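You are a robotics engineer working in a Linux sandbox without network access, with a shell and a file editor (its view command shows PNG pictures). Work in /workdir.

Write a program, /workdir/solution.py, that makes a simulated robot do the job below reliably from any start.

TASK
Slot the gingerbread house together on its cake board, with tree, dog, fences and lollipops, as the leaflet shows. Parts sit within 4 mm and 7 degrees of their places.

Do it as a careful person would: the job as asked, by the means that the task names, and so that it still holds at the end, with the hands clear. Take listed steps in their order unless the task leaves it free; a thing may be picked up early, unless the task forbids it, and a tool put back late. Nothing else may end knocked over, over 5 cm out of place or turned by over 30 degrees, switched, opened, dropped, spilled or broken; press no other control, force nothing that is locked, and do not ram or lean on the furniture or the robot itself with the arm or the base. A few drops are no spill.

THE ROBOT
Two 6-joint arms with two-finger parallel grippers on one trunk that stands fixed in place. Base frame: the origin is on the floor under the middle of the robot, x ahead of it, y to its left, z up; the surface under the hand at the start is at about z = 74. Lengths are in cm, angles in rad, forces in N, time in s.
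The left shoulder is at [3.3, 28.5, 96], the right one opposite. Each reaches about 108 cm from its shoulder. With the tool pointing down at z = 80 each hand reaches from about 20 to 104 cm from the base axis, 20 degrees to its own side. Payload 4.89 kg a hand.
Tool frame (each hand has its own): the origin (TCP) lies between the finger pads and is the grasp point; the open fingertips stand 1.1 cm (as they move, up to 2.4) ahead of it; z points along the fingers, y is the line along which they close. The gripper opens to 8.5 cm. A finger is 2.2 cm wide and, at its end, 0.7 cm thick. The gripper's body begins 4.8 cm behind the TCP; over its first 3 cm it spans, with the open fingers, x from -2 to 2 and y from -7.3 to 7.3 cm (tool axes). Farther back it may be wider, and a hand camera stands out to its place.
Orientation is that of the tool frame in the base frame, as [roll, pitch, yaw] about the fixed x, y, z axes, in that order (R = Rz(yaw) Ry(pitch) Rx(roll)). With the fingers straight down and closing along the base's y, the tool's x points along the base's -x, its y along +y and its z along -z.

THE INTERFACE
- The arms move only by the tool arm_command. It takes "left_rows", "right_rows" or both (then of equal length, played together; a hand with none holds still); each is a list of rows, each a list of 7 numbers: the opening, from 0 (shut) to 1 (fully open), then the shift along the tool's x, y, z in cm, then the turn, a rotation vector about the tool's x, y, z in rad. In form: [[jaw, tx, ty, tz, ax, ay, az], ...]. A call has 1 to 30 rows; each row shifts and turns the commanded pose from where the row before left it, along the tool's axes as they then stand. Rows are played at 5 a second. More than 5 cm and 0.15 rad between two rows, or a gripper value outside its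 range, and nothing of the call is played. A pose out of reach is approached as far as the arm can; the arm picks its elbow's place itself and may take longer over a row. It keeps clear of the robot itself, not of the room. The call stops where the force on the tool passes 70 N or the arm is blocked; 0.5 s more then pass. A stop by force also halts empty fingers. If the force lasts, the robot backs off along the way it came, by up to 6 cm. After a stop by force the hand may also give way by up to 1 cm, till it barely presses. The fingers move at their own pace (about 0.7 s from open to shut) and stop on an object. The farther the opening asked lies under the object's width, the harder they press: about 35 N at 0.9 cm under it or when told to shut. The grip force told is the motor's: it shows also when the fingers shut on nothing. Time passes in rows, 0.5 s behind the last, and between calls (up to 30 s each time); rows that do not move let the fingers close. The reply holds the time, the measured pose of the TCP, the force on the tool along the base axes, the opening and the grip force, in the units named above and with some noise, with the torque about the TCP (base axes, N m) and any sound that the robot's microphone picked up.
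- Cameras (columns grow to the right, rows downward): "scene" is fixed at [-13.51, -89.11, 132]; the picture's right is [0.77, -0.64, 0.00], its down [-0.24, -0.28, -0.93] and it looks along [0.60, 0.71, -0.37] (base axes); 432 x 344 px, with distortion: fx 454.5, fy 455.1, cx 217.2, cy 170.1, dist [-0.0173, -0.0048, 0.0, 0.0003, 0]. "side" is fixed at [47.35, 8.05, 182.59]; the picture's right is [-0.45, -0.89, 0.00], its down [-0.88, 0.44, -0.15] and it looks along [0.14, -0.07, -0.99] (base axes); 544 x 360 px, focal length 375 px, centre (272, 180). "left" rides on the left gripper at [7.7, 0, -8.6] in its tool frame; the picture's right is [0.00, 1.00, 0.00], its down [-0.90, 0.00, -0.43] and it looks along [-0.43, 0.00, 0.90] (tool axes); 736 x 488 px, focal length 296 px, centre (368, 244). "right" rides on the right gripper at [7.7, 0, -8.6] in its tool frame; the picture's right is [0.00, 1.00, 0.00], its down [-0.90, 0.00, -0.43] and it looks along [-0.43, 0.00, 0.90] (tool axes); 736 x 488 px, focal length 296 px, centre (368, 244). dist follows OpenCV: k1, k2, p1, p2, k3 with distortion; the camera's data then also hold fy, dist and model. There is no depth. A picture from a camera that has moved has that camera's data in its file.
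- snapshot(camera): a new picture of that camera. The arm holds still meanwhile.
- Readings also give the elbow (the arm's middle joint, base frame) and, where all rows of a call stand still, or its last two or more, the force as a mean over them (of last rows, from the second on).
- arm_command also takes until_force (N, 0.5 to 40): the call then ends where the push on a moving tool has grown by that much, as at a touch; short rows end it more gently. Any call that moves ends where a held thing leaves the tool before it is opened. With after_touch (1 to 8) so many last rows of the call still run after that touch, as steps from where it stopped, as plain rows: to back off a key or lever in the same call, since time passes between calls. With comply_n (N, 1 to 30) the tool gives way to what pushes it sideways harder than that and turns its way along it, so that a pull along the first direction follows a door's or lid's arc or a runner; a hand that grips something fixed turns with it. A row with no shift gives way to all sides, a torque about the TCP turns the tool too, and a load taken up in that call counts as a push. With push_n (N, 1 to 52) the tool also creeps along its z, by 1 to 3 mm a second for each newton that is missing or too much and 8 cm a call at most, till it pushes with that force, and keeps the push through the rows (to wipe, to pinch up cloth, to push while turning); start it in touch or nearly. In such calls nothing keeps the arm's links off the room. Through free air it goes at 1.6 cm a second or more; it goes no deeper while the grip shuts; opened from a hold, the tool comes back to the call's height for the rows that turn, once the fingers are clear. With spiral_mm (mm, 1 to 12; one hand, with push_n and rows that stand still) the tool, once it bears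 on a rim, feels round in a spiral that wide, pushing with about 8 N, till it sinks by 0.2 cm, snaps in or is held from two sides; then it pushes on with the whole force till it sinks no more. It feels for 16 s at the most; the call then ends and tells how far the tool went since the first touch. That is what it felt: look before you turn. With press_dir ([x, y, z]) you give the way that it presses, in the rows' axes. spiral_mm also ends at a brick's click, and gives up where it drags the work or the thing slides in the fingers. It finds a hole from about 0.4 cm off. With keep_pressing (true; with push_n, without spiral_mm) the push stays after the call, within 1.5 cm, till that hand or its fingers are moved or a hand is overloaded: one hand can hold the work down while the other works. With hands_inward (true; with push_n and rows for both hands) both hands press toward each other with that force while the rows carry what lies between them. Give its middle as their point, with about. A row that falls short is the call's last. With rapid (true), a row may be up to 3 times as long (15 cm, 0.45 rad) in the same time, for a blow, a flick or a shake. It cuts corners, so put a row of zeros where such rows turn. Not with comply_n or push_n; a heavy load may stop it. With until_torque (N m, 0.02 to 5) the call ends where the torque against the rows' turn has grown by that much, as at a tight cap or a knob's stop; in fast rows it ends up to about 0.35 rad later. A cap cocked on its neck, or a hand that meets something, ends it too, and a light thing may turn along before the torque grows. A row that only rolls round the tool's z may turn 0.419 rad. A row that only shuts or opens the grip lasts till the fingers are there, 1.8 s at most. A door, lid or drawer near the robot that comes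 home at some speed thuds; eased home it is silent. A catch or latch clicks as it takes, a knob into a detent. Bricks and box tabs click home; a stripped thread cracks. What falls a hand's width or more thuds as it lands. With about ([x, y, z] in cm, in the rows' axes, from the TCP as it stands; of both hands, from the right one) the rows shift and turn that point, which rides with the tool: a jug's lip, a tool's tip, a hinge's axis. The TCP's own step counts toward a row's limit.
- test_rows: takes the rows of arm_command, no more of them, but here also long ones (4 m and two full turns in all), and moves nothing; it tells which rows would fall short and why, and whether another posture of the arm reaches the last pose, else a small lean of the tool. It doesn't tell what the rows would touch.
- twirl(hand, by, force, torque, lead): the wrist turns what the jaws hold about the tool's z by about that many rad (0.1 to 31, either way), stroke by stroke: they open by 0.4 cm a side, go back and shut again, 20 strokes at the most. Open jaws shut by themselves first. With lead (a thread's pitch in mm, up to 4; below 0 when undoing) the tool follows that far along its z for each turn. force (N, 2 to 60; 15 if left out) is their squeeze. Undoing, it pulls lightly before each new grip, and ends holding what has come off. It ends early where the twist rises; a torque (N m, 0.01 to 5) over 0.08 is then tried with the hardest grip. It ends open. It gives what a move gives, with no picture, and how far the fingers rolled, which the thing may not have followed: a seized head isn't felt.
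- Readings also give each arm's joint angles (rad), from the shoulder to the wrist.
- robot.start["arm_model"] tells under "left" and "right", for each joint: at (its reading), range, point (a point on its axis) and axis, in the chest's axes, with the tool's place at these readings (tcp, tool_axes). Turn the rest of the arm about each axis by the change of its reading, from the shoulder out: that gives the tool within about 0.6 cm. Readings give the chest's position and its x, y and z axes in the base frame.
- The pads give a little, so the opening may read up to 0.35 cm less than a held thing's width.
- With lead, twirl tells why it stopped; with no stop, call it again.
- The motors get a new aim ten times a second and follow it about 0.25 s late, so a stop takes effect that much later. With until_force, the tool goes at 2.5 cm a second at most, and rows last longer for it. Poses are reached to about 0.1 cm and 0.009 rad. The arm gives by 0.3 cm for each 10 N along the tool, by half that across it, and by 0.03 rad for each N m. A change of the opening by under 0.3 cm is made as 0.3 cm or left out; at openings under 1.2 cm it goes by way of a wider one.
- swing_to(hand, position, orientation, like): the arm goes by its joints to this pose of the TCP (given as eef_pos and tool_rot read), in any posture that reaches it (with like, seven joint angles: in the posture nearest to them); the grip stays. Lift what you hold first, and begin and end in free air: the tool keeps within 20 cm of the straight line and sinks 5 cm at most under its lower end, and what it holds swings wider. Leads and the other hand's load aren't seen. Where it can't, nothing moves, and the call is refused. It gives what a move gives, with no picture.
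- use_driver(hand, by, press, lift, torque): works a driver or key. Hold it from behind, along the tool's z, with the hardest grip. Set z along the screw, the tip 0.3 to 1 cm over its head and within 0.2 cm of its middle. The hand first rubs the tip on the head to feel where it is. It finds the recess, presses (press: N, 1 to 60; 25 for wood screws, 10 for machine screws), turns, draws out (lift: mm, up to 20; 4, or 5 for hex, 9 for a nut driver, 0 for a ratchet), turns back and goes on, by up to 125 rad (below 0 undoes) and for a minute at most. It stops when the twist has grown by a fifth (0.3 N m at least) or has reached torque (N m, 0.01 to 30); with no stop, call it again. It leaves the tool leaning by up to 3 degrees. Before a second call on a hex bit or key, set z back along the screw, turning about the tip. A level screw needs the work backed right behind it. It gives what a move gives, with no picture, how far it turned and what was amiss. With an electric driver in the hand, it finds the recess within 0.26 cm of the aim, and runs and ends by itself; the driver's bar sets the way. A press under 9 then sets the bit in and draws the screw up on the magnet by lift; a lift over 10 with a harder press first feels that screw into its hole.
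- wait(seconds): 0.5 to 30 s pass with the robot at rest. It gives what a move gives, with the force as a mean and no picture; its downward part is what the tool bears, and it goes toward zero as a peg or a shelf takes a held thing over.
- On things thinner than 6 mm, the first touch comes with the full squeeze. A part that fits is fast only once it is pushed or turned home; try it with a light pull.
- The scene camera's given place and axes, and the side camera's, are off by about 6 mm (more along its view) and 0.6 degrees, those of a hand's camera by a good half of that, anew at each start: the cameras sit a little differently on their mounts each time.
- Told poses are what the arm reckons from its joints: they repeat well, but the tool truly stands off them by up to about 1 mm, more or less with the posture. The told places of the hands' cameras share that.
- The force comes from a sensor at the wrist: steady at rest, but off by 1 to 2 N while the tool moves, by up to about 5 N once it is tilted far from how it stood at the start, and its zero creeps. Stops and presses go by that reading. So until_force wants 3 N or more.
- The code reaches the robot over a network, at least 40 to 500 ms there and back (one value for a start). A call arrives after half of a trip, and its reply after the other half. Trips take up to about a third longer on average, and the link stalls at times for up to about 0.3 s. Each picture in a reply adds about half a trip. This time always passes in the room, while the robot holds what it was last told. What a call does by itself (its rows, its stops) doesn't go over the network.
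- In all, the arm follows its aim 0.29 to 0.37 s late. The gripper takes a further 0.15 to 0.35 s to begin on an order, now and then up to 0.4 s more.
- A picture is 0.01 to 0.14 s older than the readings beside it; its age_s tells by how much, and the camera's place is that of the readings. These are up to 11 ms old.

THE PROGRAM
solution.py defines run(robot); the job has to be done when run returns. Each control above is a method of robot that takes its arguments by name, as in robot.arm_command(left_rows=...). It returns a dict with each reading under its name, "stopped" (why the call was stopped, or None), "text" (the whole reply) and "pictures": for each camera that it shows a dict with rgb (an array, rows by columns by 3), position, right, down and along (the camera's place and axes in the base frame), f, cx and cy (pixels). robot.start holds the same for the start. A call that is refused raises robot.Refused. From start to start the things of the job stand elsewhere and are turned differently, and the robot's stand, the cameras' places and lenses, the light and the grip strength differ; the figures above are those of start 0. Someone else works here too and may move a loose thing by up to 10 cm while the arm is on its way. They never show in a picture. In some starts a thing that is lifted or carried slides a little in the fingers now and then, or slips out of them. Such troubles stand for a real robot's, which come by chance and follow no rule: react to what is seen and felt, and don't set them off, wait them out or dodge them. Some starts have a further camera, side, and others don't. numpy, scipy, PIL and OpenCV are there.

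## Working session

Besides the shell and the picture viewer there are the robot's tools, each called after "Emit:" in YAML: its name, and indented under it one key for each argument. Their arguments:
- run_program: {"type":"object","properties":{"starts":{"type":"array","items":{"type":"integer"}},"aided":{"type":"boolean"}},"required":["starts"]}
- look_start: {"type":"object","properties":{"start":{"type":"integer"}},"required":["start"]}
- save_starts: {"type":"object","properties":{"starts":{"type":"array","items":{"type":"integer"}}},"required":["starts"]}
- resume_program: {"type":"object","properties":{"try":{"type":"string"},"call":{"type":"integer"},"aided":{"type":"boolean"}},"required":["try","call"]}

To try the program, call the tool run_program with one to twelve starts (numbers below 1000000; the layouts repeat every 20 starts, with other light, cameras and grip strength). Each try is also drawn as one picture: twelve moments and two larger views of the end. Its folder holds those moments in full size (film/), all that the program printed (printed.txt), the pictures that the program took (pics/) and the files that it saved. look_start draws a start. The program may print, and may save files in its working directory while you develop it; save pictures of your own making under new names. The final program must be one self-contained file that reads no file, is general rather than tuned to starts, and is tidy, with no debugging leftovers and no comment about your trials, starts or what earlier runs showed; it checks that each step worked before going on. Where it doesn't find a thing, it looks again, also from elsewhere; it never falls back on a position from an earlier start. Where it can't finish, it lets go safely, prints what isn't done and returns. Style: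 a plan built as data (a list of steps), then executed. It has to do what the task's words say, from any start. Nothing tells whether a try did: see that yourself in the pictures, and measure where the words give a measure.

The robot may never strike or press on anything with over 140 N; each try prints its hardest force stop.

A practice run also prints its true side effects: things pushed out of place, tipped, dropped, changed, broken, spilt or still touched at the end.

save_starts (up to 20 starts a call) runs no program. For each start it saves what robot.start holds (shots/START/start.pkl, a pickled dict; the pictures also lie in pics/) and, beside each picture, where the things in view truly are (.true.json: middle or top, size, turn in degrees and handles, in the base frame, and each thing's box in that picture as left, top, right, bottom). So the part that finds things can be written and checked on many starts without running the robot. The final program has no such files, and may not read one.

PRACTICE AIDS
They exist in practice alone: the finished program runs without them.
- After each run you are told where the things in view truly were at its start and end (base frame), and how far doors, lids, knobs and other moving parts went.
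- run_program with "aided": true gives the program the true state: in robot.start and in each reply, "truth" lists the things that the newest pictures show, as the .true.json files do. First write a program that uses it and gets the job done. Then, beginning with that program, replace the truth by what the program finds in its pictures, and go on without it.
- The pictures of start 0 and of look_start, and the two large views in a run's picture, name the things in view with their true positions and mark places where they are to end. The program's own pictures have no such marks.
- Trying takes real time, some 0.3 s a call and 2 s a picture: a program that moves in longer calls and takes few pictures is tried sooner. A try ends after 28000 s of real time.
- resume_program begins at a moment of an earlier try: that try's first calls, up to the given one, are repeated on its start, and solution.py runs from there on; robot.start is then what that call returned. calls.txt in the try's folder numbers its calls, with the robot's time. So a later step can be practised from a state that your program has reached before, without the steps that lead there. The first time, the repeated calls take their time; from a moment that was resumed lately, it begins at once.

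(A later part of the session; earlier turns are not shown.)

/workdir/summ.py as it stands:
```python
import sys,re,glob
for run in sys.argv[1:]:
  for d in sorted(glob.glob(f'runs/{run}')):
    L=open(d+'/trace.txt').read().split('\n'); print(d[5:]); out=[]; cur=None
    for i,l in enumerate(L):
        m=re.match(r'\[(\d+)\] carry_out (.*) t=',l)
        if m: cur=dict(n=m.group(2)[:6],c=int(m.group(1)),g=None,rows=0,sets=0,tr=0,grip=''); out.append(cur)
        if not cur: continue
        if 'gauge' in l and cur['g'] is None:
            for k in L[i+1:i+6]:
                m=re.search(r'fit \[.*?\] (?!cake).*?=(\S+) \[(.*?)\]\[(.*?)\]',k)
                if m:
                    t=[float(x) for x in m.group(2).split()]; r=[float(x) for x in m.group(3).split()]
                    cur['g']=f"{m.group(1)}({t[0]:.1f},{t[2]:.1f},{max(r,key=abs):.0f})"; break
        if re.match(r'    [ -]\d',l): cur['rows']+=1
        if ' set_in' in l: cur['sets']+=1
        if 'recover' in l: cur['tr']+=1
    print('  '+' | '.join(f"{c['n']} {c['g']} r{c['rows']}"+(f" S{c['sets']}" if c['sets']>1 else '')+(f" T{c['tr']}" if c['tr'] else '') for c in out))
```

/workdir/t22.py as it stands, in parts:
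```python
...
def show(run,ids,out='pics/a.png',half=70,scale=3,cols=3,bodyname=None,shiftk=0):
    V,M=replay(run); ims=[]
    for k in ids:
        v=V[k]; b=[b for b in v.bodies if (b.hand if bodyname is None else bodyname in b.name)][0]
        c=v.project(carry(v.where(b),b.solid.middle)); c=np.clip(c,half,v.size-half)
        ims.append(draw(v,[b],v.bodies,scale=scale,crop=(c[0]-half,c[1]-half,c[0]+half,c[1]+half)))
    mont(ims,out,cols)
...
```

Emit:
run_program:
  starts: [0,1,3,5,6,7]
  aided: true

```text
start 0: the program ran to its end; ended at 2470 s after 905 calls; force stops 0; side effects: none; picture: runs/024_start0/film.png
truly, at the start (base frame, cm): cake board middle [63.7, 10.2, 75.3], turned 9.0 degrees; window gable middle [82.9, 36.2, 81.1], turned -101.0 degrees; door gable middle [78.0, 37.2, 81.1], turned -101.0 degrees; gingerbread wall middle [68.2, 39.0, 78.0], turned -101.0 degrees; gingerbread wall middle [73.1, 38.1, 78.0], turned -101.0 degrees; roof panel middle [50.4, 34.9, 75.3], turned -167.0 degrees; roof panel middle [51.8, -26.2, 75.3], turned 152.0 degrees; peppermint stick middle [69.6, -30.9, 74.7], turned -101.0 degrees; forked tree half middle [74.5, -16.6, 78.7], turned -90.0 degrees; pointed tree half middle [74.5, -24.4, 79.2], turned -90.0 degrees; gingerbread dog middle [70.5, -20.3, 77.8], turned -90.0 degrees; gingerbread fence middle [66.5, -16.6, 76.7], turned -90.0 degrees; gingerbread fence middle [66.5, -24.4, 76.7], turned -90.0 degrees; red lollipop middle [86.7, -20.6, 74.5], turned 9.0 degrees; yellow lollipop middle [73.9, -8.4, 75.0], turned 42.0 degrees; biscuit rack middle [70.5, -20.5, 75.0], turned -90.0 degrees
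truly, at the end (base frame, cm): cake board middle [63.7, 10.2, 75.3], turned 9.0 degrees; window gable middle [68.6, 17.8, 81.8], turned -171.0 degrees; door gable middle [69.8, 10.0, 81.8], turned -171.0 degrees; gingerbread wall middle [63.6, 13.0, 80.1], turned 99.0 degrees; gingerbread wall middle [74.7, 14.8, 80.1], turned 99.0 degrees; roof panel middle [73.5, 14.7, 86.9], turned -171.0 degrees; roof panel middle [64.9, 13.2, 86.9], turned -171.0 degrees; peppermint stick middle [69.2, 13.9, 89.3], turned 9.0 degrees; forked tree half middle [52.5, 13.6, 79.4], turned -171.0 degrees; pointed tree half middle [52.5, 13.5, 81.3], turned -80.0 degrees; gingerbread dog middle [56.5, 6.8, 78.6], turned 9.0 degrees; gingerbread fence middle [60.2, 1.2, 77.5], turned 9.0 degrees; gingerbread fence middle [53.4, 0.1, 77.5], turned -170.0 degrees; red lollipop middle [66.6, 2.7, 78.9], turned -170.0 degrees; yellow lollipop middle [73.9, -8.4, 75.0], turned 42.0 degrees
yellow lollipop: no grip takes the yellow lollipop to its seat
yellow lollipop: no grip takes the yellow lollipop to its seat
yellow lollipop: no grip takes the yellow lollipop to its seat
yellow lollipop: no grip takes the yellow lollipop to its seat
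yellow lollipop: no grip takes the yellow lollipop to its seat
yellow lollipop: no grip takes the yellow lollipop to its seat
yellow lollipop: no grip takes the yellow lollipop to its seat
yellow lollipop: no grip takes the yellow lollipop to its seat
yellow lollipop: no grip takes the yellow lollipop to its seat
yellow lollipop: no grip takes the yellow lollipop to its seat
yellow lollipop: no grip takes the yellow lollipop to its seat
yellow lollipop: no grip takes the yellow lollipop to its seat
Stopping: the yellow lollipop can't be set in
Not done: yellow lollipop

start 1: the program ran to its end; ended at 2430 s after 923 calls; force stops 0; side effects: none; picture: runs/024_start1/film.png
truly, at the start (base frame, cm): cake board middle [63.6, 2.1, 75.3], turned -84.0 degrees; window gable middle [75.5, 30.3, 81.1], turned -99.0 degrees; door gable middle [70.6, 31.0, 81.1], turned -99.0 degrees; gingerbread wall middle [60.7, 32.5, 78.0], turned -99.0 degrees; gingerbread wall middle [65.6, 31.8, 78.0], turned -99.0 degrees; roof panel middle [47.3, 36.5, 75.3], turned 54.0 degrees; roof panel middle [43.2, -25.8, 75.3], turned -179.0 degrees; peppermint stick middle [63.6, -29.2, 76.6], turned 8.0 degrees; forked tree half middle [75.0, -23.8, 78.7], turned -82.0 degrees; pointed tree half middle [76.0, -31.5, 79.2], turned -82.0 degrees; gingerbread dog middle [71.5, -28.0, 77.8], turned -82.0 degrees; gingerbread fence middle [67.1, -24.8, 76.7], turned -82.0 degrees; gingerbread fence middle [68.1, -32.6, 76.7], turned -82.0 degrees; red lollipop middle [53.3, -36.9, 74.5], turned 25.0 degrees; yellow lollipop middle [79.8, -8.7, 74.5], turned -172.0 degrees; biscuit rack middle [68.1, 31.4, 75.0], turned -99.0 degrees
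truly, at the end (base frame, cm): cake board middle [63.7, 2.0, 75.3], turned -84.0 degrees; window gable middle [71.0, -3.3, 81.8], turned 96.0 degrees; door gable middle [63.1, -4.1, 81.8], turned 96.0 degrees; gingerbread wall middle [66.5, 1.8, 80.1], turned -174.0 degrees; gingerbread wall middle [67.6, -9.3, 80.1], turned -174.0 degrees; roof panel middle [66.6, 0.7, 86.9], turned 96.0 degrees; roof panel middle [67.4, -8.1, 86.9], turned 96.0 degrees; peppermint stick middle [67.1, -3.7, 89.3], turned 96.0 degrees; forked tree half middle [67.8, 13.0, 79.4], turned 96.0 degrees; pointed tree half middle [67.7, 13.0, 81.3], turned 6.0 degrees; gingerbread dog middle [60.7, 9.4, 78.6], turned -84.0 degrees; gingerbread fence middle [55.0, 6.2, 77.5], turned 96.0 degrees; gingerbread fence middle [54.3, 12.9, 77.5], turned 97.0 degrees; red lollipop middle [56.1, -0.5, 78.9], turned 95.0 degrees; yellow lollipop middle [57.0, -9.3, 78.9], turned 95.0 degrees
red lollipop: the red lollipop isn't where it was
The gingerbread house is finished.

start 3: the program ran to its end; ended at 2333 s after 813 calls; force stops 0; side effects: none; picture: runs/024_start3/film.png
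truly, at the start (base frame, cm): cake board middle [61.8, 4.3, 75.3], turned -93.0 degrees; window gable middle [78.2, 34.6, 81.1], turned -94.0 degrees; door gable middle [73.2, 34.9, 81.1], turned -94.0 degrees; gingerbread wall middle [63.2, 35.6, 78.0], turned -94.0 degrees; gingerbread wall middle [68.2, 35.2, 78.0], turned -94.0 degrees; roof panel middle [50.8, 34.5, 75.3], turned 34.0 degrees; roof panel middle [51.6, -34.1, 75.3], turned -20.0 degrees; peppermint stick middle [69.5, -37.6, 74.7], turned 103.0 degrees; forked tree half middle [75.9, -21.3, 78.7], turned -92.0 degrees; pointed tree half middle [75.6, -29.1, 79.2], turned -92.0 degrees; gingerbread dog middle [71.8, -24.8, 77.8], turned -92.0 degrees; gingerbread fence middle [67.9, -21.0, 76.7], turned -92.0 degrees; gingerbread fence middle [67.6, -28.8, 76.7], turned -92.0 degrees; red lollipop middle [82.9, 3.1, 74.5], turned -58.0 degrees; yellow lollipop middle [85.8, -9.3, 74.5], turned 1.0 degrees; biscuit rack middle [71.7, -25.0, 75.0], turned -92.0 degrees
truly, at the end (base frame, cm): cake board middle [61.8, 4.3, 75.3], turned -93.0 degrees; window gable middle [68.3, -2.1, 81.8], turned 87.0 degrees; door gable middle [60.3, -1.7, 81.8], turned 87.0 degrees; gingerbread wall middle [64.1, -7.5, 80.1], turned 177.0 degrees; gingerbread wall middle [64.6, 3.7, 80.1], turned 177.0 degrees; roof panel middle [64.6, 2.5, 86.9], turned 87.0 degrees; roof panel middle [64.0, -6.3, 86.9], turned -93.0 degrees; peppermint stick middle [64.3, -1.9, 89.3], turned -93.0 degrees; forked tree half middle [67.6, 14.5, 79.4], turned -93.0 degrees; pointed tree half middle [67.6, 14.6, 81.3], turned 177.0 degrees; gingerbread dog middle [60.0, 12.1, 78.6], turned -92.0 degrees; gingerbread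 fence middle [53.9, 9.7, 77.5], turned -93.0 degrees; gingerbread fence middle [54.2, 16.5, 77.5], turned -92.0 degrees; red lollipop middle [53.9, 3.1, 78.9], turned 87.0 degrees; yellow lollipop middle [53.5, -5.8, 78.9], turned 87.0 degrees
peppermint stick: the peppermint stick isn't where it was
The gingerbread house is finished.

start 5: the program ran to its end; ended at 1301 s after 495 calls; force stops 0; side effects: none; picture: runs/024_start5/film.png
truly, at the start (base frame, cm): cake board middle [63.6, 2.4, 75.3], turned 176.0 degrees; window gable middle [77.7, 27.3, 81.1], turned -91.0 degrees; door gable middle [72.7, 27.4, 81.1], turned -91.0 degrees; gingerbread wall middle [62.7, 27.5, 78.0], turned -91.0 degrees; gingerbread wall middle [67.7, 27.4, 78.0], turned -91.0 degrees; roof panel middle [47.8, 26.7, 75.3], turned -58.0 degrees; roof panel middle [44.6, -32.8, 75.3], turned -156.0 degrees; peppermint stick middle [79.6, -21.8, 74.7], turned -5.0 degrees; forked tree half middle [69.5, -21.6, 78.7], turned -90.0 degrees; pointed tree half middle [69.5, -29.4, 79.2], turned -90.0 degrees; gingerbread dog middle [65.5, -25.3, 77.8], turned -90.0 degrees; gingerbread fence middle [61.5, -21.6, 76.7], turned -90.0 degrees; gingerbread fence middle [61.5, -29.4, 76.7], turned -90.0 degrees; red lollipop middle [44.6, -16.0, 74.5], turned 9.0 degrees; yellow lollipop middle [54.2, -29.5, 74.5], turned -14.0 degrees; biscuit rack middle [70.2, 27.4, 75.0], turned -91.0 degrees
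truly, at the end (base frame, cm): cake board middle [63.6, 2.4, 75.3], turned 176.0 degrees; window gable middle [57.1, -3.8, 81.8], turned -4.0 degrees; door gable middle [57.8, 4.1, 81.8], turned -5.0 degrees; gingerbread wall middle [63.0, -0.3, 80.1], turned -94.0 degrees; gingerbread wall middle [51.9, 0.6, 80.1], turned -95.0 degrees; roof panel middle [47.8, 26.7, 75.3], turned -58.0 degrees; roof panel middle [53.1, 0.5, 86.9], turned 176.0 degrees; peppermint stick middle [79.6, -21.8, 74.7], turned -5.0 degrees; forked tree half middle [69.5, -21.6, 78.7], turned -90.0 degrees; pointed tree half middle [69.5, -29.4, 79.2], turned -90.0 degrees; gingerbread dog middle [65.5, -25.3, 77.8], turned -90.0 degrees; gingerbread fence middle [61.5, -21.6, 76.7], turned -90.0 degrees; gingerbread fence middle [61.5, -29.4, 76.7], turned -90.0 degrees; red lollipop middle [44.6, -16.0, 74.5], turned 9.0 degrees; yellow lollipop middle [54.2, -29.5, 74.5], turned -14.0 degrees
roof panel: the roof panel didn't come up
roof panel: the roof panel can't be made out in the fingers
roof panel: the roof panel can't be made out in the fingers
roof panel: the roof panel can't be made out in the fingers
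roof panel: the roof panel can't be made out in the fingers
roof panel: the roof panel can't be made out in the fingers
roof panel: the roof panel can't be made out in the fingers
roof panel: the roof panel can't be made out in the fingers
roof panel: the roof panel can't be made out in the fingers
roof panel: the roof panel can't be made out in the fingers
roof panel: the roof panel can't be made out in the fingers
roof panel: the roof panel can't be made out in the fingers
Stopping: the roof panel can't be set in
Not done: roof panel, peppermint stick, forked tree half, pointed tree half, dog, fence, fence, red lollipop, yellow lollipop

start 6: the program ran to its end; ended at 2368 s after 837 calls; force stops 0; side effects: none; picture: runs/024_start6/film.png
truly, at the start (base frame, cm): cake board middle [71.3, 9.6, 75.3], turned 173.0 degrees; window gable middle [88.4, 37.3, 81.1], turned -92.0 degrees; door gable middle [83.4, 37.5, 81.1], turned -92.0 degrees; gingerbread wall middle [73.4, 37.8, 78.0], turned -92.0 degrees; gingerbread wall middle [78.4, 37.7, 78.0], turned -92.0 degrees; roof panel middle [63.8, 39.6, 75.3], turned 6.0 degrees; roof panel middle [53.9, -17.6, 75.3], turned 166.0 degrees; peppermint stick middle [91.0, -18.7, 74.7], turned 47.0 degrees; forked tree half middle [78.1, -19.4, 78.7], turned -92.0 degrees; pointed tree half middle [77.8, -27.2, 79.2], turned -92.0 degrees; gingerbread dog middle [74.0, -23.0, 77.8], turned -92.0 degrees; gingerbread fence middle [70.1, -19.1, 76.7], turned -92.0 degrees; gingerbread fence middle [69.8, -26.9, 76.7], turned -92.0 degrees; red lollipop middle [69.7, -9.4, 74.5], turned 59.0 degrees; yellow lollipop middle [87.0, -8.2, 74.5], turned -92.0 degrees; biscuit rack middle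 [74.0, -23.2, 75.0], turned -92.0 degrees
truly, at the end (base frame, cm): cake board middle [71.3, 9.6, 75.3], turned 173.0 degrees; window gable middle [64.4, 3.7, 81.8], turned 172.0 degrees; door gable middle [65.5, 11.6, 81.8], turned 173.0 degrees; gingerbread wall middle [70.5, 6.9, 80.1], turned 83.0 degrees; gingerbread wall middle [59.4, 8.4, 80.1], turned 82.0 degrees; roof panel middle [69.3, 7.0, 86.9], turned -7.0 degrees; roof panel middle [60.6, 8.3, 86.9], turned 173.0 degrees; peppermint stick middle [64.9, 7.7, 89.3], turned 173.0 degrees; forked tree half middle [81.0, 3.1, 79.4], turned 172.0 degrees; pointed tree half middle [81.1, 3.1, 81.3], turned -98.0 degrees; gingerbread dog middle [79.2, 10.9, 78.6], turned 173.0 degrees; gingerbread fence middle [84.1, 16.2, 77.5], turned -8.0 degrees; gingerbread fence middle [77.3, 17.2, 77.5], turned -7.0 degrees; red lollipop middle [70.7, 17.6, 78.9], turned -8.0 degrees; yellow lollipop middle [62.0, 18.7, 78.9], turned -8.0 degrees
The gingerbread house is finished.

start 7: the program ran to its end; ended at 3973 s after 1457 calls; force stops 0; side effects: none; picture: runs/024_start7/film.png
truly, at the start (base frame, cm): cake board middle [75.5, 6.7, 75.3], turned -89.0 degrees; window gable middle [89.6, 41.4, 81.1], turned -74.0 degrees; door gable middle [84.8, 40.0, 81.1], turned -74.0 degrees; gingerbread wall middle [75.1, 37.3, 78.0], turned -74.0 degrees; gingerbread wall middle [79.9, 38.7, 78.0], turned -74.0 degrees; roof panel middle [58.7, 39.7, 75.3], turned -126.0 degrees; roof panel middle [56.5, -17.5, 75.3], turned -105.0 degrees; peppermint stick middle [62.6, -30.1, 74.7], turned -3.0 degrees; forked tree half middle [79.5, -16.6, 78.7], turned -90.0 degrees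; pointed tree half middle [79.5, -24.4, 79.2], turned -90.0 degrees; gingerbread dog middle [75.5, -20.3, 77.8], turned -90.0 degrees; gingerbread fence middle [71.5, -16.6, 76.7], turned -90.0 degrees; gingerbread fence middle [71.5, -24.4, 76.7], turned -90.0 degrees; red lollipop middle [92.4, -29.6, 74.5], turned -132.0 degrees; yellow lollipop middle [94.0, -17.6, 74.5], turned 111.0 degrees; biscuit rack middle [75.5, -20.5, 75.0], turned -90.0 degrees
truly, at the end (base frame, cm): cake board middle [75.5, 6.7, 75.3], turned -89.0 degrees; window gable middle [82.4, 0.7, 81.8], turned -89.0 degrees; door gable middle [74.5, 0.6, 81.8], turned -89.0 degrees; gingerbread wall middle [78.3, 6.3, 80.1], turned 1.0 degrees; gingerbread wall middle [78.5, -4.9, 80.1], turned 1.0 degrees; roof panel middle [78.3, 5.1, 86.9], turned -89.0 degrees; roof panel middle [78.4, -3.7, 86.9], turned -89.0 degrees; peppermint stick middle [78.4, 0.7, 89.2], turned 91.0 degrees; forked tree half middle [80.6, 17.3, 79.4], turned 91.0 degrees; pointed tree half middle [80.6, 17.4, 81.3], turned -179.0 degrees; gingerbread dog middle [73.2, 14.3, 78.6], turned -88.0 degrees; gingerbread fence middle [67.3, 11.5, 77.5], turned -90.0 degrees; gingerbread fence middle [67.1, 18.3, 77.5], turned -88.0 degrees; red lollipop middle [67.7, 5.0, 78.9], turned 82.0 degrees; yellow lollipop middle [67.9, -3.8, 78.9], turned 91.0 degrees
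peppermint stick: the peppermint stick didn't come up
peppermint stick: the peppermint stick can't be made out in the fingers
the peppermint stick has left the fingers
red lollipop: the red lollipop hasn't gone home
red lollipop: the red lollipop isn't in its seat
red lollipop: the red lollipop hasn't gone home
red lollipop: the red lollipop hasn't gone home
red lollipop: the red lollipop isn't in its seat
red lollipop: the right hand didn't get hold of the red lollipop
red lollipop: the red lollipop isn't where it was
red lollipop: the left hand didn't get hold of the red lollipop
red lollipop: the red lollipop isn't where it was
red lollipop: the red lollipop isn't in its seat
yellow lollipop: the yellow lollipop isn't where it was
yellow lollipop: the yellow lollipop isn't in its seat
The gingerbread house is finished.
```

```bash
cd /workdir; python3 summ.py '024*'; cat m0.txt m1.txt | grep -c finished; grep -an "carry_out yellow" -A40 runs/024_start0/trace.txt | cut -c1-220 | head -60
```

```text
024_start0
  door g 0.81(0.0,-0.0,-1) r31 | window 0.86(-0.0,-0.0,-1) r19 | wall 0.87(0.1,0.1,-1) r33 | wall 0.82(0.1,0.0,0) r33 | roof p 0.71(-0.0,-0.3,1) r10 | roof p 0.85(-0.0,-0.1,-0) r10 | pepper 0.80(0.1,0.0,-5) r8 S2 | forked 0.82(0.1,0.1,-0) r7 | pointe 0.86(-0.2,0.1,1) r28 | dog 0.76(0.0,0.1,2) r9 | fence 0.86(-0.1,0.2,-0) r10 | fence 0.85(-0.1,0.1,0) r10 | red lo 0.89(-0.0,0.0,1) r10 | yellow None r0 T12
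024_start1
  door g 0.81(0.1,-0.0,1) r10 | window 0.84(0.1,0.2,-0) r10 | wall 0.79(0.0,-0.0,-1) r33 | wall 0.73(0.0,0.0,-1) r36 | roof p 0.72(-0.1,0.0,-0) r9 | roof p 0.85(-0.0,0.1,0) r7 | pepper 0.70(0.1,-0.1,-4) r8 S2 | forked 0.73(-0.0,-0.0,-1) r10 | pointe 0.68(-0.0,-0.0,-0) r29 | dog 0.86(0.0,0.2,-0) r10 | fence 0.75(-0.0,0.2,1) r41 | fence 0.85(0.1,0.1,-1) r10 | red lo 0.62(-0.2,0.0,-8) r7 T1 | yellow 0.74(0.1,-0.2,-1) r7
024_start3
  door g 0.86(0.1,0.1,0) r7 | window 0.88(0.1,0.1,-0) r10 | wall 0.80(0.1,-0.0,-1) r33 | wall 0.85(0.0,0.0,-1) r34 | roof p 0.81(0.0,-0.0,0) r7 | roof p 0.85(0.0,0.0,-0) r9 | pepper 0.77(-0.0,0.0,0) r5 T1 | forked 0.79(-0.0,0.1,1) r6 | pointe 0.65(0.1,-0.1,-1) r28 | dog 0.89(0.0,0.1,-1) r10 | fence 0.92(0.1,0.1,0) r9 | fence 0.89(0.1,-0.0,-2) r12 | red lo 0.70(0.1,0.0,-0) r10 | yellow 0.76(0.0,-0.0,-1) r10
024_start5
  door g 0.90(0.1,0.1,1) r10 | window 0.80(-0.1,0.0,0) r10 | wall 0.81(0.0,0.1,2) r40 | wall 0.73(0.1,-0.0,1) r32 | roof p 0.89(-0.0,-0.3,0) r10 | roof p 0.14(-0.2,-0.2,6) r0 S8 T12
024_start6
  door g 0.90(-0.0,0.0,-0) r18 | window 0.88(-0.1,0.0,-0) r18 | wall 0.73(0.1,-0.1,0) r33 | wall 0.77(0.1,-0.0,-0) r35 | roof p 0.88(-0.0,0.1,0) r6 | roof p 0.95(-0.1,0.0,-0) r12 | pepper 0.74(0.0,-0.1,-0) r7 | forked 0.81(0.1,0.1,-0) r10 | pointe 0.84(-0.1,-0.4,1) r25 | dog 0.87(-0.0,0.1,0) r7 | fence 0.82(-0.1,-0.1,-2) r10 | fence 0.90(-0.1,-0.0,0) r10 | red lo 0.55(-0.1,0.0,1) r10 | yellow 0.80(0.1,0.1,-1) r8
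024_start7
  door g 0.84(-0.0,0.0,0) r10 | window 0.79(-0.0,0.1,1) r10 | wall 0.83(0.0,-0.0,1) r34 | wall 0.83(-0.0,0.0,1) r35 | roof p 0.70(-0.1,-0.1,-0) r10 | roof p 0.96(-0.0,0.0,-0) r8 | pepper 0.03(-0.2,-0.6,-8) r8 S2 T2 | forked 0.93(0.1,0.2,-1) r10 | pointe 0.72(0.1,-0.0,-0) r26 | dog 0.85(-0.0,0.2,-1) r10 | fence 0.86(-0.1,0.1,0) r9 | fence 0.68(0.1,0.2,-1) r9 | red lo 0.54(0.2,0.0,1) r63 S7 T10 | yellow 0.78(0.1,0.0,0) r20 S2 T2
7
878:[830] carry_out yellow lollipop t=2020 cpu=234
879-[830]  locate yellow lollipop
880-[836]   fit [162, 163] yellow lollipop 107/161=0.66 [ 0.02 0.07 -0.07][ 0.8 -0.2 -4.6]
881-[836]   fit [162, 163] yellow lollipop 75/156=0.48 [ 0.01 0.06 -0. ][ 1.2  0.5 -12.6]
882-[836]   fit [162, 163] yellow lollipop 98/160=0.61 [-0.02 0.02 -0.03][ 0.1 0.6 19.6]
883-[836]   fit [162, 163] yellow lollipop 70/159=0.44 [-0.03 0.  -0.03][0.4 0.9 4.8]
884-[836]   -> [73.98 -8.33 75.02] vs truth [0.08 0.07 0.02] tilt 78
885-[836]  chain  cpu 19.0
886-[836]  recover
887-[836]  locate yellow lollipop
888-[842]   fit [164, 165] yellow lollipop 107/162=0.66 [-0.03 0.01 0.06][ 0.5 0.9 -1.7]
889-[842]   fit [164, 165] yellow lollipop 91/159=0.57 [-0.03 0.04 0.1 ][ 1.7 1.1 -7.3]
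890-[842]   fit [164, 165] yellow lollipop 95/161=0.59 [ 0.01 -0.06 0.06][-1.3 0.5 17.6]
891-[842]   fit [164, 165] yellow lollipop 75/162=0.46 [-0.07 0.  0.08][0.6 1.1 7.3]
892-[842]   -> [73.96 -8.38 75.05] vs truth [0.06 0.02 0.05] tilt 78
893-[842]  chain  cpu 18.6
894-[842]  recover
895-[842]  locate yellow lollipop
896-[848]   fit [166, 167] yellow lollipop 106/161=0.66 [ 0.03 0.01 -0.04][ 0.1 -0.7 2.5]
897-[848]   fit [166, 167] yellow lollipop 107/162=0.66 [-0.01 -0.06 -0.02][ -1.4 -0. -21.7]
898-[848]   fit [166, 167] yellow lollipop 90/161=0.56 [ 0.05 -0.05 0.01][-1.4 -0.8 13. ]
899-[848]   fit [166, 167] yellow lollipop 75/161=0.47 [-0.08 -0.02 -0. ][-0.2 1.4 6.6]
900-[848]   -> [73.95 -8.35 75.04] vs truth [0.05 0.05 0.04] tilt 78
901-[848]  chain  cpu 18.1
902-[848]  recover
903-[848]  locate yellow lollipop
904-[853]   fit [168, 169] yellow lollipop 99/159=0.62 [ 0.04 0.03 -0.01][ 0.6 -0.2 -9.6]
905-[853]   fit [168, 169] yellow lollipop 77/154=0.50 [0.02 0.02 0.03][ 0.8 -0. -2.2]
906-[853]   fit [168, 169] yellow lollipop 101/159=0.64 [ 0.02 0.02 -0. ][ 0.3 0.2 18.2]
907-[853]   fit [168, 169] yellow lollipop 77/159=0.48 [-0.2 -0.19 0. ][-2.4 3.2 5.8]
908-[853]   -> [73.97 -8.35 75.07] vs truth [0.07 0.05 0.07] tilt 78
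909-[853]  chain  cpu 18.9
910-[853]  recover
911-[853]  locate yellow lollipop
912-[859]   fit [170, 171] yellow lollipop 104/162=0.64 [-0.02 0.01 -0.01][0.7 0.3 2.7]
913-[859]   fit [170, 171] yellow lollipop 103/162=0.64 [-0.01 0.02 -0.02][ 0.6 -0.1 -25.9]
914-[859]   fit [170, 171] yellow lollipop 96/161=0.60 [ 0.02 -0.04 0. ][-0.7 -0.1 20.2]
915-[859]   fit [170, 171] yellow lollipop 80/161=0.50 [-0.03 -0.01 0.01][-0.2 0.1 10.4]
916-[859]   -> [74.   -8.38 75.07] vs truth [0.1  0.02 0.07] tilt 78
917-[859]  chain  cpu 19.3
918-[859]  recover
```

View /workdir/runs/024_start0/film.png

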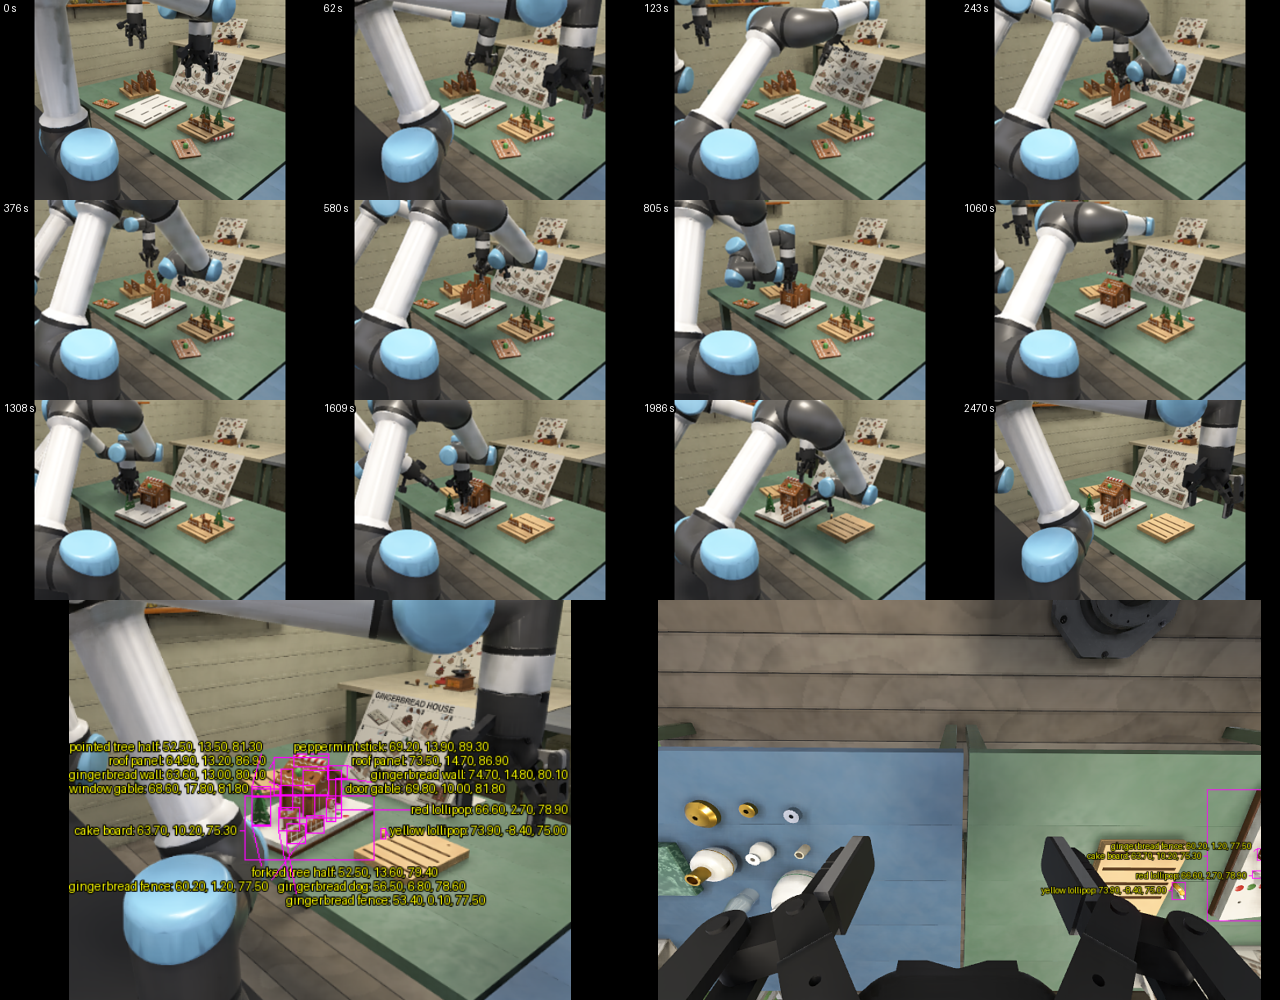

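```bash
cd /workdir; cat t22.py; cat st.py; python3 t22.py 024_start0 162 163 164 165 166 167
```

```text
from dv import *
import sys
def show(run,ids,out='pics/a.png',half=70,scale=3,cols=3,bodyname=None,shiftk=0):
    V,M=replay(run); ims=[]
    for k in ids:
        v=V[k]; b=[b for b in v.bodies if (b.hand if bodyname is None else bodyname in b.name)][0]
        c=v.project(carry(v.where(b),b.solid.middle)); c=np.clip(c,half,v.size-half)
        ims.append(draw(v,[b],v.bodies,scale=scale,crop=(c[0]-half,c[1]-half,c[0]+half,c[1]+half)))
    mont(ims,out,cols)
if __name__=='__main__':
    show(sys.argv[1],list(map(int,sys.argv[2:])))
from dv import *
from mock0 import Mock
import lib
def state(run,k=-1):
    """a Builder on a mock robot with the bodies as believed at view k of a run"""
    d=glob.glob(f'/workdir/runs/{run}')[0]; L=pickle.load(open(d+'/log.pkl','rb')); l=L[k]
    robot=Mock(int(d.split('start')[1])); b=Builder(robot,PLAN); sc=b.scene
    allb=[sc.board,sc.leaflet]+sc.racks+sc.parts
    sc.table=cv2.convexHull(np.float32([(40,-62),(40,62),(125,62),(125,-62)]))
    for i,n,p,hd,known in l['bodies']:
        x=allb[i]; x.pose=p; x.name=n; x.hand=hd
        if known: b.rig.bodies.append(x)
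    for p in sc.parts:
        if p.pose is None: continue
        if p.hand: p.grip=Grip(inverse(p.pose),p.kind.grips[0].pinch,0,True); p.packed=False; continue
        if p.rack and not is_near(p.pose,p.rack.pose@p.slot,1,4): p.packed=False
        for st in PLAN:
            if st.part==p.name and np.linalg.norm((sc.board.pose@st.seat-p.pose)[:3,3])<.7: p.step=st
    return b
def desc(s): return f"{s.hand[0]}{'' if s.place is None else '/%d'%np.degrees(np.arccos(-s.tool[2,2].clip(-1,1)))}:{s.cost:.1f}+{s.crowding or 0:.1f}"Traceback (most recent call last):
  File "/workdir/t22.py", line 11, in <module>
    show(sys.argv[1],list(map(int,sys.argv[2:])))
    ~~~~^^^^^^^^^^^^^^^^^^^^^^^^^^^^^^^^^^^^^^^^^
  File "/workdir/t22.py", line 6, in show
    v=V[k]; b=[b for b in v.bodies if (b.hand if bodyname is None else bodyname in b.name)][0]
              ~~~~~~~~~~~~~~~~~~~~~~~~~~~~~~~~~~~~~~~~~~~~~~~~~~~~~~~~~~~~~~~~~~~~~~~~~~~~~^^^
IndexError: list index out of range
```

```bash
cd /workdir; grep -an "carry_out roof" runs/024_start5/trace.txt; awk '/carry_out roof/{c++} c==2' runs/024_start5/trace.txt | cut -c1-250 | head -30
```

```text
394:[304] carry_out roof panel t=774 cpu=123
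439:[345] carry_out roof panel t=879 cpu=130
[345] carry_out roof panel t=879 cpu=130
[345]  locate roof panel
[349]   fit [71, 72] roof panel 237/252=0.94 [ 0.1  0.12 -0.14][-0.4 0.5 -0. ]
[349]   fit [71, 72] roof panel 238/252=0.94 [-0.  0.  -0.02][-0. 0. 0.]
[349]   -> [47.94 26.68 75.28] vs truth [ 0.14 -0.02 -0.02] tilt 0
[349]  chain  r/0:w2.0:0.0+0.0 r/34:w2.0:0.7+0.0 cpu 0.2
[353]  has_moved roof panel
[353]   fit [73] roof panel 98/105=0.93 [-0.09 -0.13 -0.06][-0.1 0.2 0. ]
[353]   -> False
[353]  sighted
[353]   fit [73] roof panel 98/105=0.93 [-0.09 -0.14 -0.02][-0.1 0. -0. ]
[353]   -> [-0.09 -0.14 -0.02][-0.1 0. -0. ]
[353]  grasp roof panel right
[356]   pinch True tries 1 err before [ 0.02 -0.04 -0.04][ 0.1 -0.1 0.2] moved [ 0.  -0.  -0.01][-0. -0. 0.] dF [0.  0.6 0.1]
[356]   -> width 1.96 grip 6.2 [-0.3 -0.3  0.2]
[357]  cmd right {} pos [47.78 26.62 79.75] F [-0.4 -0.7 -0.6] w 1.76 | stopped in row 6 (right hand): the held thing left the tool; | 
[357]  recover
[359]  chain  r:w2.0:0.0+0.0 r/34:w2.0:0.7+0.0 cpu 0.1
[359]  set_in roof panel
[368]   has_moved cake board
[368]    fit [75, 76, 77] cake board 408/412=0.99 [ 0.04 -0.01 -0.01][0. 0. 0.]
[368]    -> False
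[368]   gauge roof panel
[368]    fit [75, 76, 77] roof panel 32/222=0.14 [-0.21 0.3 -0.2 ][1.6 5.7 3. ]
[368]    fit [75, 76, 77] roof panel 27/186=0.15 [-0.07 0.38 -0.28][-2.6 2.  3.5]
[368]    fit [75, 76, 77] roof panel 30/214=0.14 [0.3 0.13 0.38][ 0.6 -8.5 1. ]
[368]    fit [75, 76, 77] roof panel 38/226=0.17 [-0.08 0.67 -0.57][-1.6 2.1 0.5]
[368]    fit [75, 76, 77] roof panel 28/201=0.14 [-0.28 0.09 -0.26][-1.  7.9 3.9]
[368]    fit [75, 76, 77] roof panel 27/187=0.14 [ 0.04 0.13 -0.14][-5.8 -1.  6.1]
[368]    fit [75, 76, 77] roof panel 19/143=0.13 [-0.04 0.3 -0.38][-0.8 0.9 0.3]
```

```bash
cd /workdir; cat > t28.py <<'EOF'
from t22 import *
show(sys.argv[1],list(map(int,sys.argv[3:])),bodyname=sys.argv[2],half=90,scale=2)
EOF
python3 t28.py 024_start0 yellow 162 163 164 165 166 167; cat runs/024*/trace.txt | grep -a '^    [ -][0-9]' | awk '{print $NF}' | sort -n | awk '{a[NR]=$1} END{print a[1],a[int(NR*.01)],a[int(NR*.05)],a[int(NR*.5)],a[int(NR*.95)],a[NR]}'; grep -ah -A1 "full_grip" runs/024*/trace.txt | grep -a -- '->' | tr '\n' ' '; grep -ah "pinch" runs/024*/trace.txt | awk '{print $3,$5}' | sort | uniq -c; grep -ah -- "-> width" runs/024*/trace.txt | awk '{printf "%s:%s ",$4,$6}'
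```

```text
1.4 1.6 2.0 3.5 6.8 28.9
[2]  -> 28.5 [4]  -> 28.3 [2]  -> 23.8 [4]  -> 26.0 [2]  -> 25.3 [4]  -> 24.2 [2]  -> 34.8 [4]  -> 34.4 [2]  -> 20.1 [4]  -> 15.2 [2]  -> 28.9 [4]  -> 28.1       2 False 8
     41 True 1
     22 True 2
     12 True 3
      1 True 4
      1 True 5
      4 True 6
      2 True 7
      1 True 8
0.68:4.0 0.68:3.4 0.68:3.6 0.68:3.3 2.01:4.0 2.01:3.3 1.33:3.6 1.33:3.8 0.68:3.2 0.68:3.7 0.65:26.6 0.68:3.8 0.68:4.3 2.93:2.9 0.68:3.3 0.68:3.3 0.68:2.9 0.68:3.2 2.0:4.4 2.0:6.3 1.37:2.6 0.68:3.3 0.68:4.1 0.68:3.2 0.68:2.9 0.68:3.2 2.92:3.6 2.92:2.8 2.92:2.9 0.68:3.3 0.68:2.9 0.68:4.1 0.68:4.4 2.0:5.3 2.0:4.5 1.37:3.1 0.68:2.8 0.59:22.9 0.68:2.6 0.68:3.1 0.68:3.6 2.92:3.9 2.92:2.7 0.67:4.2 0.67:5.1 0.67:3.7 0.67:3.4 1.99:4.4 1.96:6.2 0.67:2.7 0.67:2.5 0.67:2.2 0.67:3.4 1.98:4.8 1.95:5.2 1.34:3.0 0.67:2.4 0.67:2.0 0.67:2.9 0.67:1.8 0.67:3.5 2.91:2.5 2.91:2.0 2.91:3.3 0.68:4.8 0.68:3.3 0.68:3.1 0.68:3.5 2.0:6.8 2.0:7.3 1.36:3.9 1.21:2.3 0.68:3.5 0.68:3.3 0.68:3.6 0.68:3.7 0.55:28.1 2.75:2.5 2.75:5.6 2.79:2.3 2.75:5.9 2.84:2.3 2.84:1.9 2.79:2.0 
```

View /workdir/pics/a.png

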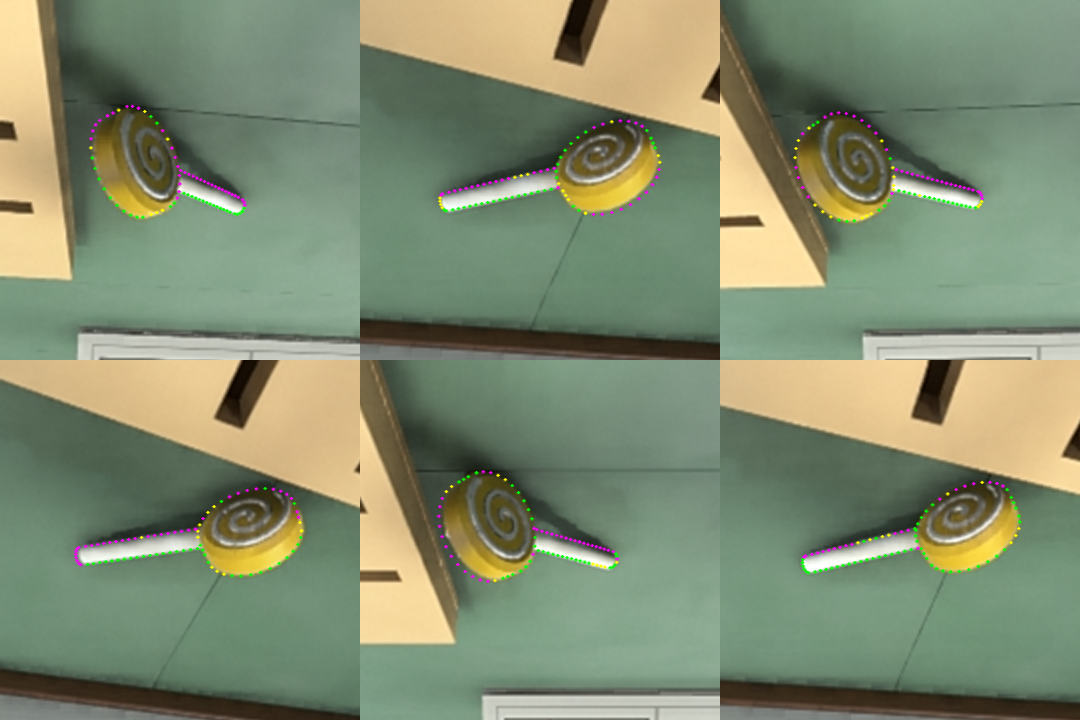

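```bash
cd /workdir; grep -ah -B4 -E "grip (2[0-9])\." runs/024*/trace.txt | cut -c1-200; awk '/carry_out red/{c++} c==1' runs/024_start7/trace.txt | grep -av "^    [ -][0-9]" | grep -av "fit \[" | cut -c1-190 | head -150
```

```text
[634]   fit [120] dog 52/56=0.93 [ 0.05 0.03 -0. ][-0. -0.  0.1]
[634]   -> [ 0.05 0.03 -0. ][-0. -0.  0.1]
[634]  grasp dog right
[637]   pinch True tries 1 err before [ 0.06 0.07 -0.09][ 0.1 -0.3 0.1] moved [ 0.  -0.02 0.01][-0. 0. 0.] dF [-0.1 -0.3 -0.1]
[637]   -> width 0.65 grip 26.6 [-0.1 -1.1  0.2]
--
[479]   fit [110] pointed tree half 60/65=0.92 [-0.02 -0.01 -0. ][ 0. -0.  0.1]
[479]   -> [-0.02 -0.01 -0. ][ 0. -0.  0.1]
[479]  grasp pointed tree half right
[482]   pinch True tries 1 err before [-0.02 -0.06 -0.06][-0.1 -0.1 0.1] moved [ 0.  0.03 -0.01][-0.1 -0. -0.1] dF [ 0.   0.3 -0.3]
[482]   -> width 0.59 grip 22.9 [ 0.2 -0.5  0.2]
--
[711]   fit [144] fence 53/62=0.85 [-0.01 -0.05 -0. ][ 0.  0. -0.1]
[711]   -> [-0.01 -0.05 -0. ][ 0.  0. -0.1]
[711]  grasp fence right
[722]   pinch True tries 5 err before [-0.1 -0.03 0.05][ 0.1 -0.2 0.2] moved [-0.01 0.01 -0. ][ 0.  0.1 -0.2] dF [-0.1  0.1  0.3]
[722]   -> width 0.55 grip 28.1 [-0.7  2.   0.2]
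[763] carry_out red lollipop t=2045 cpu=214
[763]  locate red lollipop
[768]   -> [ 92.44 -29.64  74.5 ] vs truth [ 0.04 -0.04 -0.  ] tilt 90
[768]  chain  r/44:w3.0:1.7+1.9 r/45:w3.0:1.5+0.0 cpu 0.6
[772]  has_moved red lollipop
[772]   -> False
[772]  sighted
[772]   -> [ 0.01 -0.  0.06][-0.  0.2 -0. ]
[772]  grasp red lollipop right
[775]   cmd right {} pos [ 89.98 -27.43  76.63] F [-1.3  2.5 -2.4] w 2.75 | stopped in row 5 (right hand): the held thing left the tool; | 
[787]   pinch True tries 7 err before [ 0.08 -0.03 -0.01][-0. -0.  0.3] moved [-0.  0.01 -0.03][-0. -0. -0.] dF [0.  0.2 0.6]
[787]   -> width 2.75 grip 2.5 [-1.3  2.4 -2. ]
[788]  chain  r:w3.0:0.0+0.0 r/45:w3.0:1.5+0.0 cpu 0.2
[788]  set_in red lollipop
[798]   gauge red lollipop
[798]    -> vs truth [0.02 0.02 0.04] tilt 1
[809]   has_moved cake board
[809]    -> False
[809]   line_up
[809]    -> vs truth [0.05 0.06 0.06] tilt 1
[809]   lower red lollipop
[821]   gauge red lollipop
[821]    -> vs truth [ 0.85 -0.02  0.05] tilt 1
[823]   TROUBLE the red lollipop hasn't gone home
[823]  recover
[824]  chain  r:w3.0:0.0+0.0 r/32:w3.0:2.6+0.0 cpu 0.2
[824]  set_in red lollipop
[836]   gauge red lollipop
[836]    -> vs truth [0.04 0.05 0.01] tilt 13
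[845]   has_moved cake board
[845]    -> False
[845]   line_up
[845]    -> vs truth [0.05 0.02 0.09] tilt 0
[845]   lower red lollipop
[856]   gauge red lollipop
[856]    -> vs truth [ 0.44 -0.    0.03] tilt 0
[858]   -> True
[862]  is_seated red lollipop
[862]   -> False vs truth [0.02 0.36 0.01] tilt 6
[865]  is_seated red lollipop
[865]   -> False vs truth [-0.    0.38 -0.  ] tilt 6
[868]  is_seated red lollipop
[868]   -> False vs truth [0.   0.36 0.  ] tilt 6
[868]  recover
[868]  locate red lollipop
[874]   hunt red lollipop
[886]    has_moved cake board
[886]     -> False
[886]    has_moved garden rack
[886]     -> False
[886]    has_moved house rack
[886]     -> False
[886]    find_part red lollipop
[886]     -> True vs truth [-0.02  0.1  -0.05] tilt 6
[890]   -> [67.85  4.67 78.9 ] vs truth [0.05 0.07 0.  ] tilt 6
[890]  chain  l/7:w3.0:0.0+0.0 l/0:w3.0:0.0+0.0 cpu 0.2
[895]  has_moved red lollipop
[895]   -> False
[895]  sighted
[895]   -> [0. 0. 0.][-0. -0. 0.]
[895]  grasp red lollipop left
[908]   pinch True tries 6 err before [-0.02 0.05 0.07][-0.2 0.1 0.2] moved [ 0.  0.  -0.01][-0.1 -0.  0. ] dF [ 0.4 -0.1  0.1]
[908]   -> width 2.75 grip 5.6 [0.3 0.6 0.4]
[909]  chain  l:w3.0:0.0+0.0 l/0:w3.0:0.0+0.0 cpu 0.2
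[909]  set_in red lollipop
[921]   gauge red lollipop
[921]    -> vs truth [-0.05 -0.03  0.03] tilt 1
[928]   has_moved cake board
[928]    -> False
[928]   line_up
[928]    -> vs truth [0.06 0.04 0.08] tilt 0
[928]   lower red lollipop
[945]   gauge red lollipop
[945]    -> vs truth [ 0.52 -0.   -0.05] tilt 2
[946]   TROUBLE the red lollipop hasn't gone home
[946]  recover
[947]  chain  l:w3.0:0.0+0.0 l/6:w3.0:0.7+0.0 cpu 0.2
[947]  set_in red lollipop
[957]   gauge red lollipop
[957]    -> vs truth [0.13 0.05 0.05] tilt 7
[964]   has_moved cake board
[964]    -> False
[964]   line_up
[964]    -> vs truth [0.15 0.04 0.01] tilt 1
[964]   lower red lollipop
[982]   gauge red lollipop
[982]    -> vs truth [ 0.79  0.29 -0.04] tilt 1
[983]   TROUBLE the red lollipop hasn't gone home
[983]  recover
[984]  chain  l:w3.0:0.0+0.0 l/15:w3.0:1.6+0.0 cpu 0.2
[984]  set_in red lollipop
[999]   gauge red lollipop
[999]    -> vs truth [ 0.06 -0.    0.05] tilt 14
[1006]   has_moved cake board
[1006]    -> False
[1006]   line_up
[1006]    -> vs truth [-0.    0.01  0.01] tilt 1
[1006]   lower red lollipop
[1022]   -> True
[1028]  is_seated red lollipop
[1028]   -> False vs truth [-0.03  0.1   0.02] tilt 0
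[1031]  is_seated red lollipop
[1031]   -> False vs truth [-0.03  0.1   0.01] tilt 0
[1033]  is_seated red lollipop
[1033]   -> False vs truth [-0.02  0.08  0.01] tilt 0
[1033]  recover
[1033]  locate red lollipop
[1038]   -> [67.99  4.97 78.88] vs truth [ 0.19  0.07 -0.02] tilt 0
[1038]  chain  r/3:w3.0:0.0+0.0 r/0:w3.0:0.0+0.0 cpu 0.3
[1043]  has_moved red lollipop
[1043]   -> False
[1043]  sighted
[1043]   -> [ 0. 0. -0.][ 0. -0. -0.]
[1043]  grasp red lollipop right
[1061]   pinch False tries 8 err before [-0.02 -0.01 -0.07][ 0.1 -0.2 -0.1] moved [ 0.  -0.  0.01][-0. 0. 0.] dF [-0.1  0.1 -0.3]
[1063]   TROUBLE the right hand didn't get hold of the red lollipop
[1063]  recover
[1063]  locate red lollipop
[1068]   -> [67.93  4.87 78.9 ] vs truth [ 0.13 -0.03  0.  ] tilt 0
[1068]  chain  r/18:w3.0:0.7+1.0 r/19:w3.0:0.7+0.0 cpu 0.8
[1071]  has_moved red lollipop
[1071]   -> True
[1071]  recover
[1071]  locate red lollipop
[1077]   -> [68.07  4.97 78.78] vs truth [ 0.27  0.07 -0.12] tilt 0
[1077]  chain  l/40:w3.0:1.4+0.0 l/45:w3.0:1.5+0.0 cpu 0.6
[1082]  has_moved red lollipop
[1082]   -> False
[1082]  sighted
[1082]   -> [0. 0. 0.][-0. 0. -0.]
[1082]  grasp red lollipop left
[1100]   pinch False tries 8 err before [ 0.07 -0.01 -0.04][-0.1 0.2 -0.1] moved [-0.01 0.01 0.01][ 0.1 -0.  0.1] dF [ 0.2  0.2 -0.5]
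[1102]   TROUBLE the left hand didn't get hold of the red lollipop
[1102]  recover
[1102]  locate red lollipop
[1108]   -> [68.06  4.83 78.83] vs truth [ 0.16  0.03 -0.07] tilt 4
[1108]  chain  l/31:w3.0:1.6+0.0 l/39:w3.0:1.7+0.0 cpu 0.9
[1112]  has_moved red lollipop
[1112]   -> True
[1112]  recover
[1112]  locate red lollipop
[1118]   -> [68.11  4.84 78.86] vs truth [ 0.21  0.04 -0.04] tilt 4
[1118]  chain  l/15:w3.0:0.6+0.0 l/20:w3.0:0.7+0.0 cpu 0.4
[1121]  has_moved red lollipop
[1121]   -> False
[1121]  sighted
[1121]   -> [-0.11 -0.12 -0.02][ 0. -0. -0.]
[1121]  grasp red lollipop left
[1136]   pinch True tries 7 err before [-0.04 -0.04 0.05][-0.3 -0.  0. ] moved [-0.01 0.  -0.02][ 0. -0. -0.] dF [-0.1 -0.1  0. ]
[1136]   -> width 2.79 grip 2.3 [0.4 0.7 0.6]
```

```bash
cd /workdir; ls runs/024_start7 | head; sed -n 770,790p runs/024_start7/calls.txt | cut -c1-260; sed -n 712,724p runs/024_start7/calls.txt | cut -c1-260
```

```text
calls.txt
film
film.png
log.pkl
pics
printed.txt
solution.py
trace.txt
770 2077.5 s arm_command
771 2079.5 s arm_command
772 2079.8 s snapshot
773 2083.3 s arm_command
774 2085.6 s arm_command
775 2087.8 s arm_command
776 2089.8 s arm_command
777 2092.0 s arm_command
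778 2094.2 s arm_command
779 2096.7 s arm_command
780 2098.9 s arm_command
781 2101.1 s arm_command
782 2103.3 s arm_command
783 2105.5 s arm_command
784 2107.8 s arm_command
785 2110.0 s arm_command
786 2112.2 s arm_command
787 2114.4 s arm_command
788 2116.6 s arm_command
789 2124.1 s arm_command
790 2128.9 s arm_command
712 1912.9 s arm_command
713 1915.1 s arm_command
714 1917.3 s arm_command
715 1919.6 s arm_command
716 1921.8 s arm_command
717 1924.0 s arm_command
718 1926.2 s arm_command
719 1928.5 s arm_command
720 1930.7 s arm_command
721 1932.9 s arm_command
722 1935.5 s arm_command
723 1937.8 s arm_command
724 1944.5 s arm_command
```

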